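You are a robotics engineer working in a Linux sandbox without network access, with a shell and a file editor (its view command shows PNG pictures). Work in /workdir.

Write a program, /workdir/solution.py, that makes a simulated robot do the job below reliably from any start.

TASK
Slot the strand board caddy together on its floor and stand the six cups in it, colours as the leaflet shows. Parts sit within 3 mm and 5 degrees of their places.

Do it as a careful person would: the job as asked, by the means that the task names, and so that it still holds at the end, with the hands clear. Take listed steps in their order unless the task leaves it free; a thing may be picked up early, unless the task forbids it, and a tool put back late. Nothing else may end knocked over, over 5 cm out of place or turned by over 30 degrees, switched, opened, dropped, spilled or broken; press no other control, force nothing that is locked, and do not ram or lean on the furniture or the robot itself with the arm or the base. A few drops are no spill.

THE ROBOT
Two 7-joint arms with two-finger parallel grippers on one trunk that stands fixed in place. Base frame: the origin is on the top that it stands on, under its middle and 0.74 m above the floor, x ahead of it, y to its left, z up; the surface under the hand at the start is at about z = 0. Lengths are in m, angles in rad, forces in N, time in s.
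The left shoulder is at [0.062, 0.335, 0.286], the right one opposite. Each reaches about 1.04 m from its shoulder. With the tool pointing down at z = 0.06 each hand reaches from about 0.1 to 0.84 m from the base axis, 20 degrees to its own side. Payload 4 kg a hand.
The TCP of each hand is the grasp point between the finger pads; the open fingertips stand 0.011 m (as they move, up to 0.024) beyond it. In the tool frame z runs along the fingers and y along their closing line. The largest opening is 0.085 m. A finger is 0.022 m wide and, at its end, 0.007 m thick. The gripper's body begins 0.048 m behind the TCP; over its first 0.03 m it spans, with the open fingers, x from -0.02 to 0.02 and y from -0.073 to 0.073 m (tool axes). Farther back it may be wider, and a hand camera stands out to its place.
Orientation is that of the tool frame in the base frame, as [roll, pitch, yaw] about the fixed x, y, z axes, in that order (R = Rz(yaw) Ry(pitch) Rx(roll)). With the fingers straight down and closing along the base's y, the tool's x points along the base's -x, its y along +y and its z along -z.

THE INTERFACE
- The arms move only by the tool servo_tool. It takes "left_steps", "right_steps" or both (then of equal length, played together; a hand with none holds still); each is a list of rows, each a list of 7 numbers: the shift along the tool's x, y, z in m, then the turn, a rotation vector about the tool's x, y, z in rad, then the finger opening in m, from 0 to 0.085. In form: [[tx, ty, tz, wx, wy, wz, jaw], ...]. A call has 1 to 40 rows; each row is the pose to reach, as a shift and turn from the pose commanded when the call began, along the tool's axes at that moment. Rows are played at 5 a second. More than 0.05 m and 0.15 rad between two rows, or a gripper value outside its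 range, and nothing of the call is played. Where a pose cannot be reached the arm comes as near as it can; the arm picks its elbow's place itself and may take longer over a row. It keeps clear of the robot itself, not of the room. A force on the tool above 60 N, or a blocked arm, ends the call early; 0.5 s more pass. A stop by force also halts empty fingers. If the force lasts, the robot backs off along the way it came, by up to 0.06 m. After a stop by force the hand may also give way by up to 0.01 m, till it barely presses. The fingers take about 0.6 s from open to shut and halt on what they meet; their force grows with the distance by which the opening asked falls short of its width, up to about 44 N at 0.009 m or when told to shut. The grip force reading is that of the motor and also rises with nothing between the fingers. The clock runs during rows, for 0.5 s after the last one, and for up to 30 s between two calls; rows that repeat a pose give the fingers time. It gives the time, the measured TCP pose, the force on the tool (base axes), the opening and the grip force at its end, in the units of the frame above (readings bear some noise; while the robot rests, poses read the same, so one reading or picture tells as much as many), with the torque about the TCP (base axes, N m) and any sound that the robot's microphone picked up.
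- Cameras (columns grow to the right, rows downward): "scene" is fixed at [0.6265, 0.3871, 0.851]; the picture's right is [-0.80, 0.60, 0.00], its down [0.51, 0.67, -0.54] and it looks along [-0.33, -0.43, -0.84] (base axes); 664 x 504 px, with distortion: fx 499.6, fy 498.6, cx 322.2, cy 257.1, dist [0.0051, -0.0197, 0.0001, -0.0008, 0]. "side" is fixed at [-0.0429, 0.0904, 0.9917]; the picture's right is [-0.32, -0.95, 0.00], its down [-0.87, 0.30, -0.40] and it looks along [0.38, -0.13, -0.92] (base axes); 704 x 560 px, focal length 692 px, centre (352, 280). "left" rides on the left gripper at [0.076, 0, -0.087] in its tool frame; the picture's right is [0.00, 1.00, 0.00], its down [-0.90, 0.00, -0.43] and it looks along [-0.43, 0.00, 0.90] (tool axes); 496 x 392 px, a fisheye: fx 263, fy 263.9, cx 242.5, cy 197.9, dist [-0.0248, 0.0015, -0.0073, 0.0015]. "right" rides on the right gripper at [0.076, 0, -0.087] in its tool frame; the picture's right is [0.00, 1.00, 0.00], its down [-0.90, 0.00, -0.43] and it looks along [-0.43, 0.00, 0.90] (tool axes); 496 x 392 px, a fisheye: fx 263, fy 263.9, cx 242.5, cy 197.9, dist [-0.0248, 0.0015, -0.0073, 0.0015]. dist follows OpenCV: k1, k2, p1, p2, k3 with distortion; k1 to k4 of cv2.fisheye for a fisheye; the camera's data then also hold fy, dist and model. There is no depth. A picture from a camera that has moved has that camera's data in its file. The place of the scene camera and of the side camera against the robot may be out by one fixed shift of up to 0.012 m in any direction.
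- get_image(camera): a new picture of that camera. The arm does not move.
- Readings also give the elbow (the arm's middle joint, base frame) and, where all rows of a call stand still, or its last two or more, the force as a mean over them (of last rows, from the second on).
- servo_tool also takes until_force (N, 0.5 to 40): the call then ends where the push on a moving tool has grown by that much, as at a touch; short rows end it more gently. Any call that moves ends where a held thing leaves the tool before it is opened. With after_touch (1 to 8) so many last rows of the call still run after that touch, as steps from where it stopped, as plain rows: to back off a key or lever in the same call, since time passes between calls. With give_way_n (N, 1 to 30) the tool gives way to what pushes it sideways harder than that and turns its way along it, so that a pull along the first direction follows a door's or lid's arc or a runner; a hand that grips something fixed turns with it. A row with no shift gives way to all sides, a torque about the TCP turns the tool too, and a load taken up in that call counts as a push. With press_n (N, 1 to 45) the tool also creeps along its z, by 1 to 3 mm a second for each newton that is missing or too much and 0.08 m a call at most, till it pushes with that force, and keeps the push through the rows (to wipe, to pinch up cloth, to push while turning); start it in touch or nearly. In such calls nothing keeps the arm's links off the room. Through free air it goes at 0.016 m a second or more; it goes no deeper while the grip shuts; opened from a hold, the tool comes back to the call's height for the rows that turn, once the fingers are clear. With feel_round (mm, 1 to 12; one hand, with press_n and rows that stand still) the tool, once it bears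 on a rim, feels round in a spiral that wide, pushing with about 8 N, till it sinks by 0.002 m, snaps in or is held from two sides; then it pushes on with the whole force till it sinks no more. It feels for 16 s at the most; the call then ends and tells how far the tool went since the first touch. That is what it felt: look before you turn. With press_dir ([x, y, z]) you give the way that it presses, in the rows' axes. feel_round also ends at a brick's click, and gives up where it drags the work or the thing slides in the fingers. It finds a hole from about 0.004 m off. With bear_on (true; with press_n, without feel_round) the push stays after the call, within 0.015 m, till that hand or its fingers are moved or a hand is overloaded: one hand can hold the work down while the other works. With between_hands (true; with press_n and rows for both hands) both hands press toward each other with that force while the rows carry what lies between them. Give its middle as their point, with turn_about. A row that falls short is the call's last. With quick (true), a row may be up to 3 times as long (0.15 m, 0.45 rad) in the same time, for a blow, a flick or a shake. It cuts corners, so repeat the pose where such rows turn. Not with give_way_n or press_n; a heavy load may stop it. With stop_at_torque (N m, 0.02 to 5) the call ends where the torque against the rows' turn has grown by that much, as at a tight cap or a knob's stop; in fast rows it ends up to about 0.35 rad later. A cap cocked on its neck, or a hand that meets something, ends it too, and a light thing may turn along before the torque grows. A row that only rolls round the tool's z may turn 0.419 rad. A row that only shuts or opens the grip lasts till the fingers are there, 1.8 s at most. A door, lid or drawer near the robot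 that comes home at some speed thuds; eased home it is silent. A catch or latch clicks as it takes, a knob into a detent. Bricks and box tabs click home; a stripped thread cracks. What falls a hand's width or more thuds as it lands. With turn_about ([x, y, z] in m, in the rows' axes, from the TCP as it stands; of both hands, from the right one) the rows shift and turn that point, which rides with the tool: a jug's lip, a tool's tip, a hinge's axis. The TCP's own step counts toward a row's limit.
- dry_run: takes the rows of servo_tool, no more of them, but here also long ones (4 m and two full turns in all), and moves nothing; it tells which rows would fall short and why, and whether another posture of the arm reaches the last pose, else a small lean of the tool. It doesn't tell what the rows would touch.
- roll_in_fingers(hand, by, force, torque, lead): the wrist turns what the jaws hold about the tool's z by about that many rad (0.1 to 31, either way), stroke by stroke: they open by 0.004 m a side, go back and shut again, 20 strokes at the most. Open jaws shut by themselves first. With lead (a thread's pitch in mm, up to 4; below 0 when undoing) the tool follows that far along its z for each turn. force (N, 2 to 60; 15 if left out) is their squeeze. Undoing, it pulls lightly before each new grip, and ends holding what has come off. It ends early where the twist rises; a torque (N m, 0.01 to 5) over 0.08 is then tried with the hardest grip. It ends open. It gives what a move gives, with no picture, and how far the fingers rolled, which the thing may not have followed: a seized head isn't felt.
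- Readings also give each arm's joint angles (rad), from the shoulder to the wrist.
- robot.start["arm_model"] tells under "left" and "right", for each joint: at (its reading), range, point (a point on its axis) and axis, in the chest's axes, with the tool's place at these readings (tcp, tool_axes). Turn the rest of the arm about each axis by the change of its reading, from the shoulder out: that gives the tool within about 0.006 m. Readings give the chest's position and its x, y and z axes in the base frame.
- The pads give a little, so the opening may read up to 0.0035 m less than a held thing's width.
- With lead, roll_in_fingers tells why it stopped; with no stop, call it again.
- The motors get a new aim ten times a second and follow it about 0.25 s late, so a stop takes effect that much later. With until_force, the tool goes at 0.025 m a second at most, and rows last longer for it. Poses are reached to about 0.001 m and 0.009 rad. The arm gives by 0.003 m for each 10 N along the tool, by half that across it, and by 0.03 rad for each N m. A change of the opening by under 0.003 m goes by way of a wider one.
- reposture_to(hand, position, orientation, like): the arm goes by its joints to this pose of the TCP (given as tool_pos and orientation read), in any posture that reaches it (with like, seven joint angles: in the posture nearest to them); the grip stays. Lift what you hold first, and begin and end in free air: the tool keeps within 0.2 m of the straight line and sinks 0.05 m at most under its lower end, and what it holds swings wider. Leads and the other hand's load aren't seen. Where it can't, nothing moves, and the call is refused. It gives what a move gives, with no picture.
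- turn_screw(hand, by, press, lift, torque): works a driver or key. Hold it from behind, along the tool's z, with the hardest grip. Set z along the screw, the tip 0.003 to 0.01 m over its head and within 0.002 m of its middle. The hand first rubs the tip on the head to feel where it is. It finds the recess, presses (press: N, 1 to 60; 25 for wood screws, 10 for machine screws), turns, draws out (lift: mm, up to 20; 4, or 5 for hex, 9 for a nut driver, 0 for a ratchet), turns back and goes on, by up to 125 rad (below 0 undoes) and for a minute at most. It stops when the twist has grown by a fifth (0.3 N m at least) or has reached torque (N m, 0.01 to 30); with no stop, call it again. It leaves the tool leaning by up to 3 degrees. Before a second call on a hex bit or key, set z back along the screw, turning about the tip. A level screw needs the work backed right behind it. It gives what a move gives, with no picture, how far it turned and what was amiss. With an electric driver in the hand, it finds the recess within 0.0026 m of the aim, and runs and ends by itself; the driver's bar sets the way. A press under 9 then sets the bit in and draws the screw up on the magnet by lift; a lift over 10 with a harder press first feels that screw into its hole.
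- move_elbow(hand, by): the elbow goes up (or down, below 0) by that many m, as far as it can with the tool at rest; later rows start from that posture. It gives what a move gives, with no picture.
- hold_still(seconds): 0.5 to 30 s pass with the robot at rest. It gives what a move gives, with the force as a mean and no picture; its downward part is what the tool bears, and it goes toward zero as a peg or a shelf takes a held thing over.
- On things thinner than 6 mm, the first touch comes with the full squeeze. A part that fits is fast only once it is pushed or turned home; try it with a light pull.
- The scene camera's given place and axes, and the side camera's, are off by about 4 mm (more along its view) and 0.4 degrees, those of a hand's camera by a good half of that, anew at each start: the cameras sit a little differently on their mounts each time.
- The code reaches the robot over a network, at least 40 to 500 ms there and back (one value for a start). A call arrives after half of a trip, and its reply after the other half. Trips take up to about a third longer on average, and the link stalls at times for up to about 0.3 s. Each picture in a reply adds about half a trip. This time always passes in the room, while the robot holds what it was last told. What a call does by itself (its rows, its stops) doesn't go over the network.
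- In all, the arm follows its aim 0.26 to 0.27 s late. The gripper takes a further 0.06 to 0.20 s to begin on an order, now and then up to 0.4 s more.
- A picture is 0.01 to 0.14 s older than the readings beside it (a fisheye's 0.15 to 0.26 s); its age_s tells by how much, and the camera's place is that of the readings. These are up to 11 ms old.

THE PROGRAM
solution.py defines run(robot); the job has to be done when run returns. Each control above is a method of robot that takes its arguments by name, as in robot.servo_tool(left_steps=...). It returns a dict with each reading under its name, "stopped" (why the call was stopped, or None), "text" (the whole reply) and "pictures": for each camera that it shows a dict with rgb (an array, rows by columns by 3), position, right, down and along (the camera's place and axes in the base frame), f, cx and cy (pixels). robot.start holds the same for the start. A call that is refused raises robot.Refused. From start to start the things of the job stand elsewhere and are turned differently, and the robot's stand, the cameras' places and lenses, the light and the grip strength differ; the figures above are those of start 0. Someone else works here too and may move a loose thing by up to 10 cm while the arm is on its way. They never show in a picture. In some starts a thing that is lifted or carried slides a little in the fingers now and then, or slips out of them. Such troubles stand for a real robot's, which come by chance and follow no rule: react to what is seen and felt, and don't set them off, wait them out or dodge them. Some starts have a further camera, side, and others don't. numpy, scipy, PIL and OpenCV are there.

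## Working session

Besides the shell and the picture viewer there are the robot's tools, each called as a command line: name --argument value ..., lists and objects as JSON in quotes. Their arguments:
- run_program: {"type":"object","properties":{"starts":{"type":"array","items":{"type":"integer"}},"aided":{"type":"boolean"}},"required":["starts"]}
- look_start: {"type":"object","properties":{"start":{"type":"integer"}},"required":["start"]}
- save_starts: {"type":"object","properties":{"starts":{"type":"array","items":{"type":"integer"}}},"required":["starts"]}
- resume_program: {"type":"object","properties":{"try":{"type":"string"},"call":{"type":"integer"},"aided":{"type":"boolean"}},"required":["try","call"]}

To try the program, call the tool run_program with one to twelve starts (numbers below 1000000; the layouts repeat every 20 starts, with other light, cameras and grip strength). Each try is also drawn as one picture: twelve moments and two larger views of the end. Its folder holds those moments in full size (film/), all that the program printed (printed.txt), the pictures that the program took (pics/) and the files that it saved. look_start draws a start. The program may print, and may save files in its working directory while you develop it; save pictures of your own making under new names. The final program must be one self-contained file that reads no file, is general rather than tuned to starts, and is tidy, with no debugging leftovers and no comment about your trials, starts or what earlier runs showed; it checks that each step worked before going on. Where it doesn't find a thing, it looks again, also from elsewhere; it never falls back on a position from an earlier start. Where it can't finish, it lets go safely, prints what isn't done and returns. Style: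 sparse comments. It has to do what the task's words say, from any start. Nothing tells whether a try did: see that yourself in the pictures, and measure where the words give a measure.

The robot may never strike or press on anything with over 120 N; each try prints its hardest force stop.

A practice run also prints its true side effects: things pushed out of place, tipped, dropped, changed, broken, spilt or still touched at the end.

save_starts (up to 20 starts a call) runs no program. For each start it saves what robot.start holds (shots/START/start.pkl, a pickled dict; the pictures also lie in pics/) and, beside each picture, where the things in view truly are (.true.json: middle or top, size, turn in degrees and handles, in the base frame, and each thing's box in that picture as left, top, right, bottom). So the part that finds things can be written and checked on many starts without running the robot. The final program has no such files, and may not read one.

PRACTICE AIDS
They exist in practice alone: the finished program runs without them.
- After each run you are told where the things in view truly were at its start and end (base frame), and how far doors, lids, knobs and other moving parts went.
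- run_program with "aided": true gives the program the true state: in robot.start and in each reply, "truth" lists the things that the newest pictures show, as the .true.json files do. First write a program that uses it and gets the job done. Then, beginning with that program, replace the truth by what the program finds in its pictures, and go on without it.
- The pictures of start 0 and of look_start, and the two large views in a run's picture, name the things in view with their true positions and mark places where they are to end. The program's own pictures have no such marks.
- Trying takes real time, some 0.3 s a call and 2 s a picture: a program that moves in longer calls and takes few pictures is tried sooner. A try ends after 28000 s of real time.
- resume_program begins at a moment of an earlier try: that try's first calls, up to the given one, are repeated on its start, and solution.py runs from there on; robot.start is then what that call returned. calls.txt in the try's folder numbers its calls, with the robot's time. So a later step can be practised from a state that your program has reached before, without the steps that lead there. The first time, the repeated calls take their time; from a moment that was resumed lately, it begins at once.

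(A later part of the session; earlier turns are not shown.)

View /workdir/v/sheet_052_start1013.png

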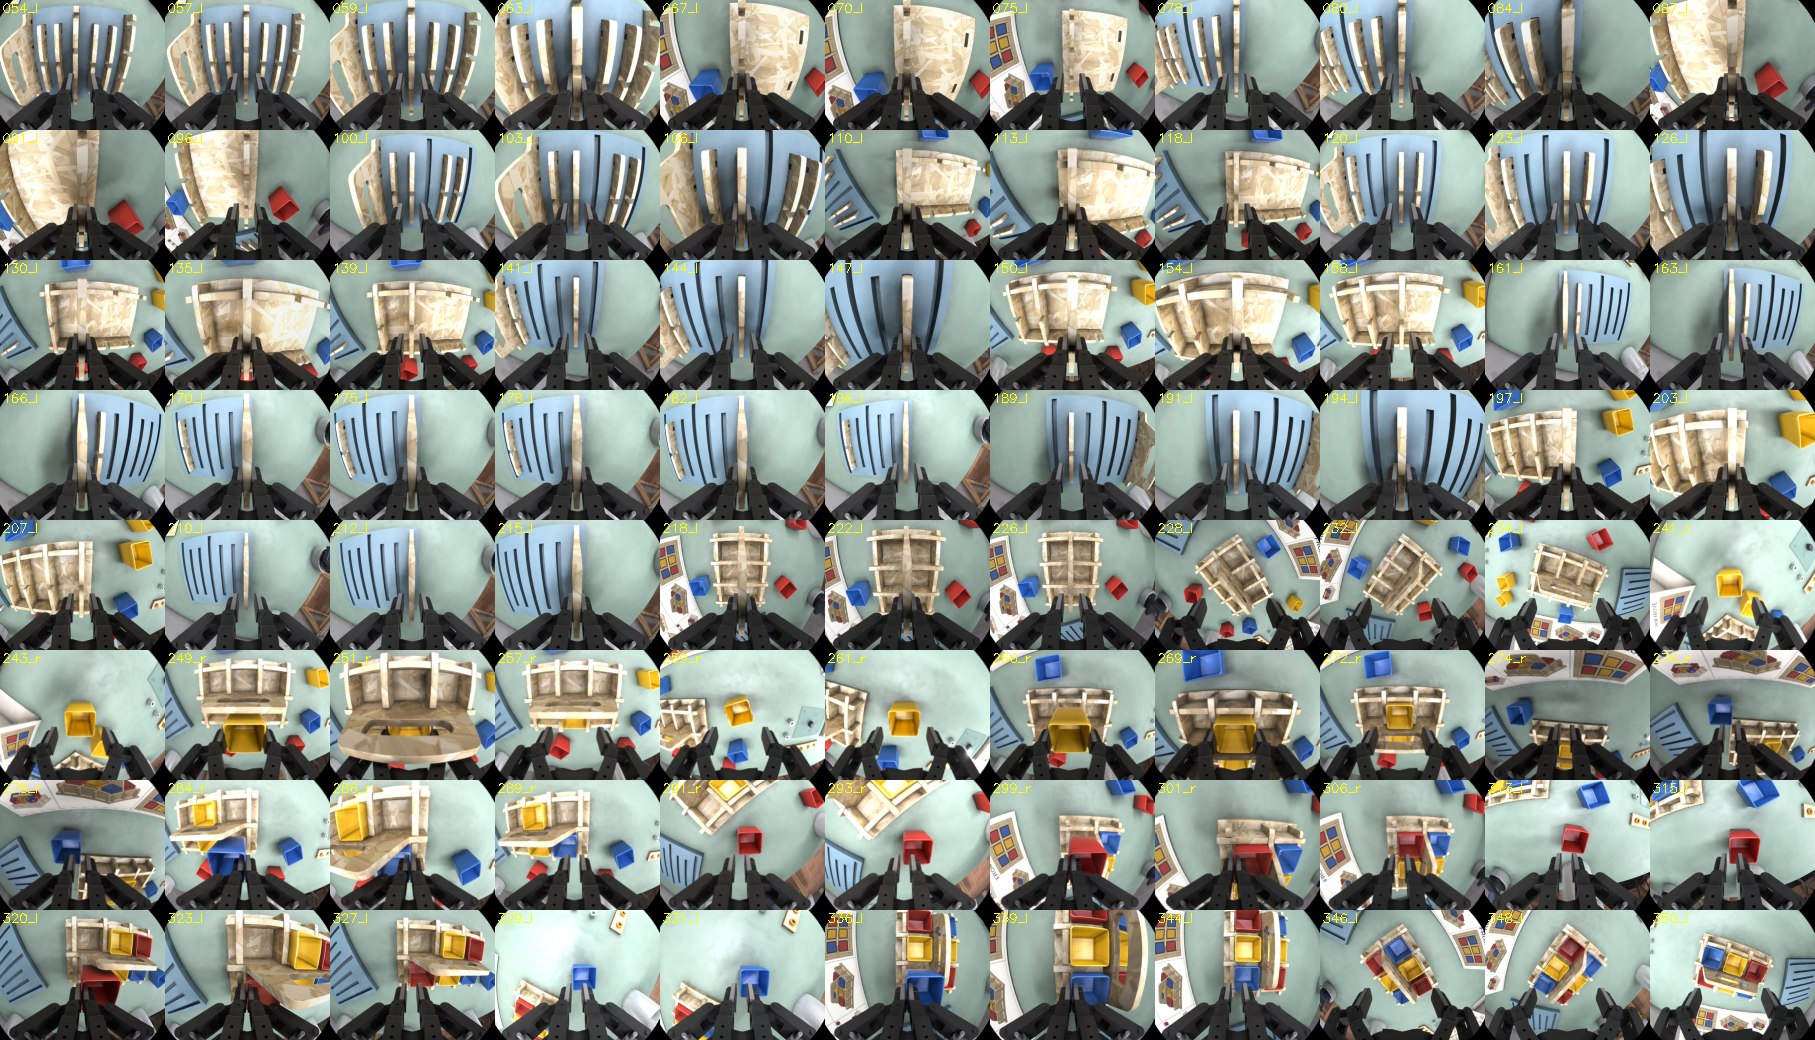

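View /workdir/v/sheet_052_start1016.png

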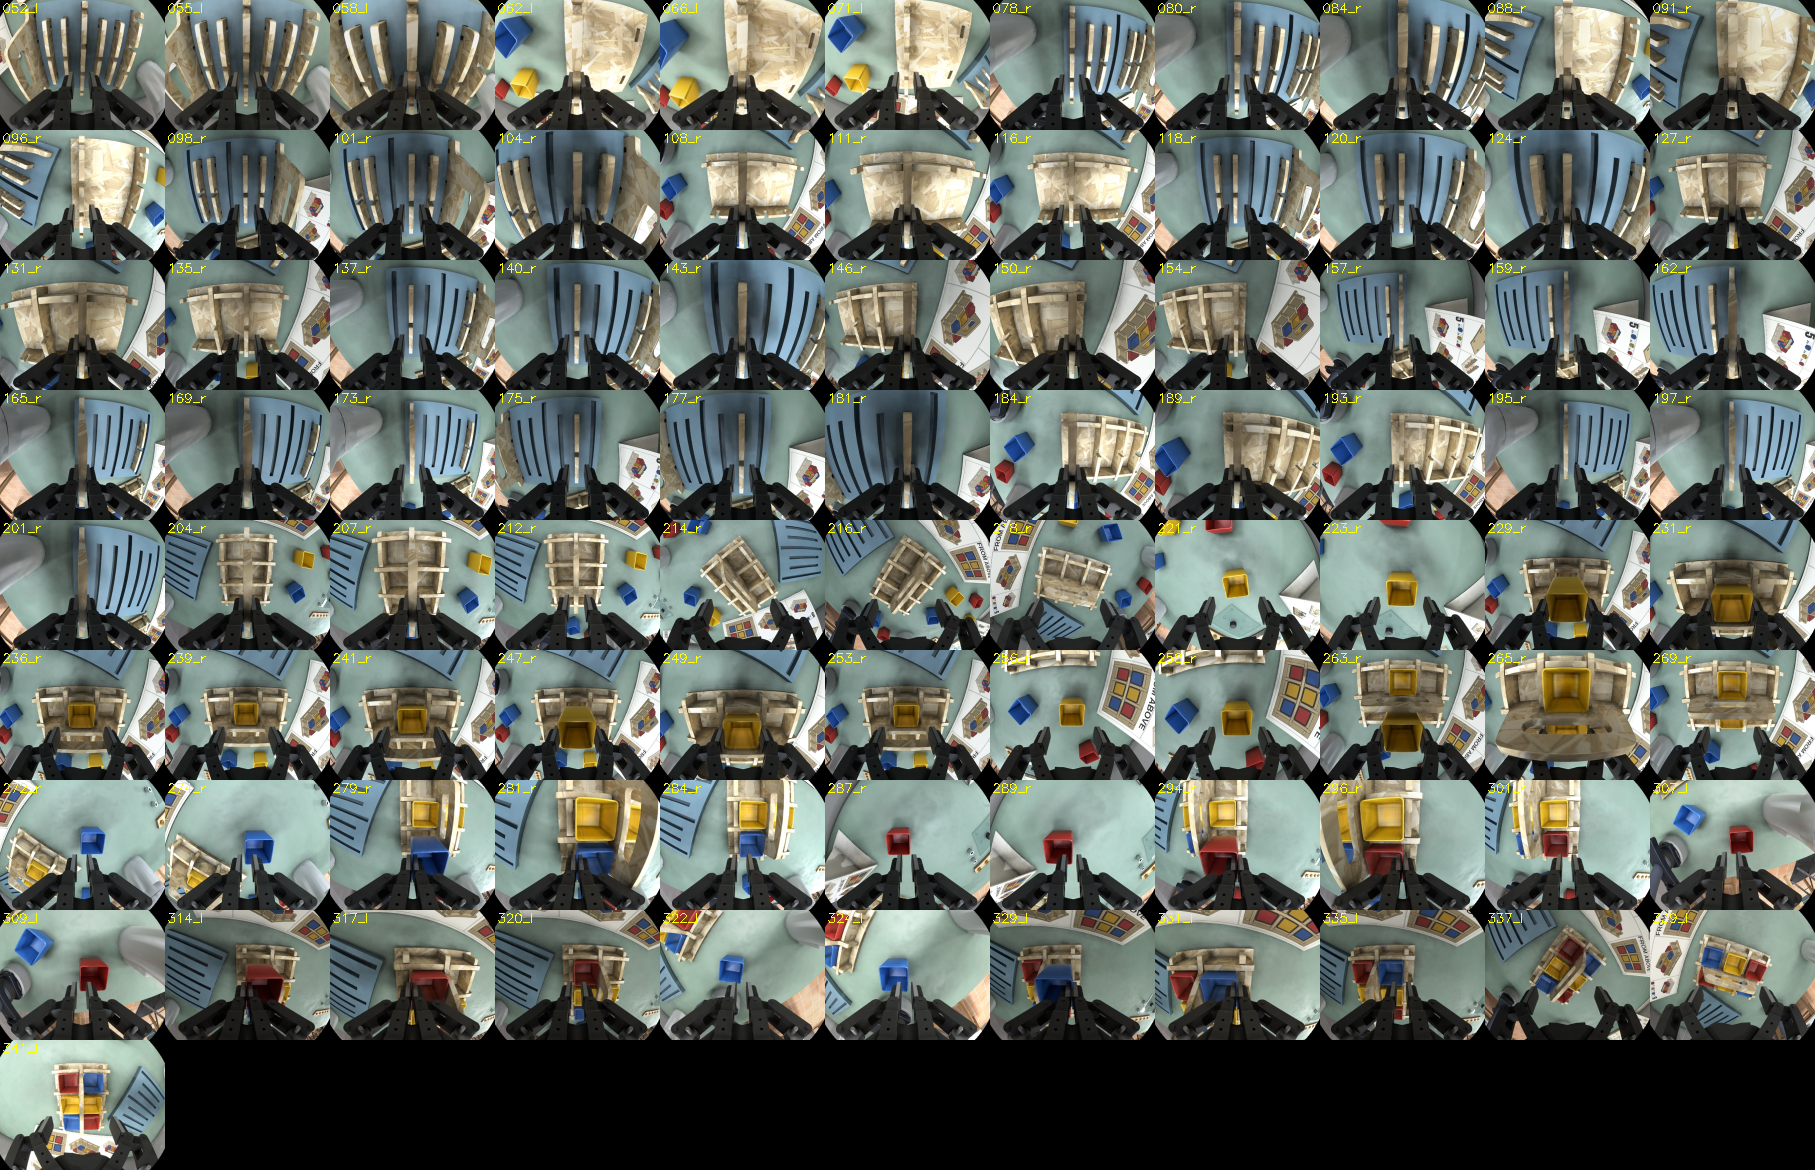

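View /workdir/v/slips52.png

```text
The path /workdir/v/slips52.png does not exist. Please provide a valid path.
```

```bash
cd /workdir && cmp solution.py runs/052_start1019/solution.py && echo "same as the last run" && md5sum solution.py && head -10 solution.py && echo "leftovers: $(grep -cE 'LOG|NOTE|truth|open\(|pickle|imwrite' solution.py)"
```

```text
same as the last run
97c9adfd25436195d6c52224fbdc48fd  solution.py
"""Slot the strand board caddy together and stand the six cups in it."""
import contextlib
import functools
import itertools

import cv2
import numpy as np
from scipy.spatial import ConvexHull
from scipy.spatial.transform import Rotation

leftovers: 0
```

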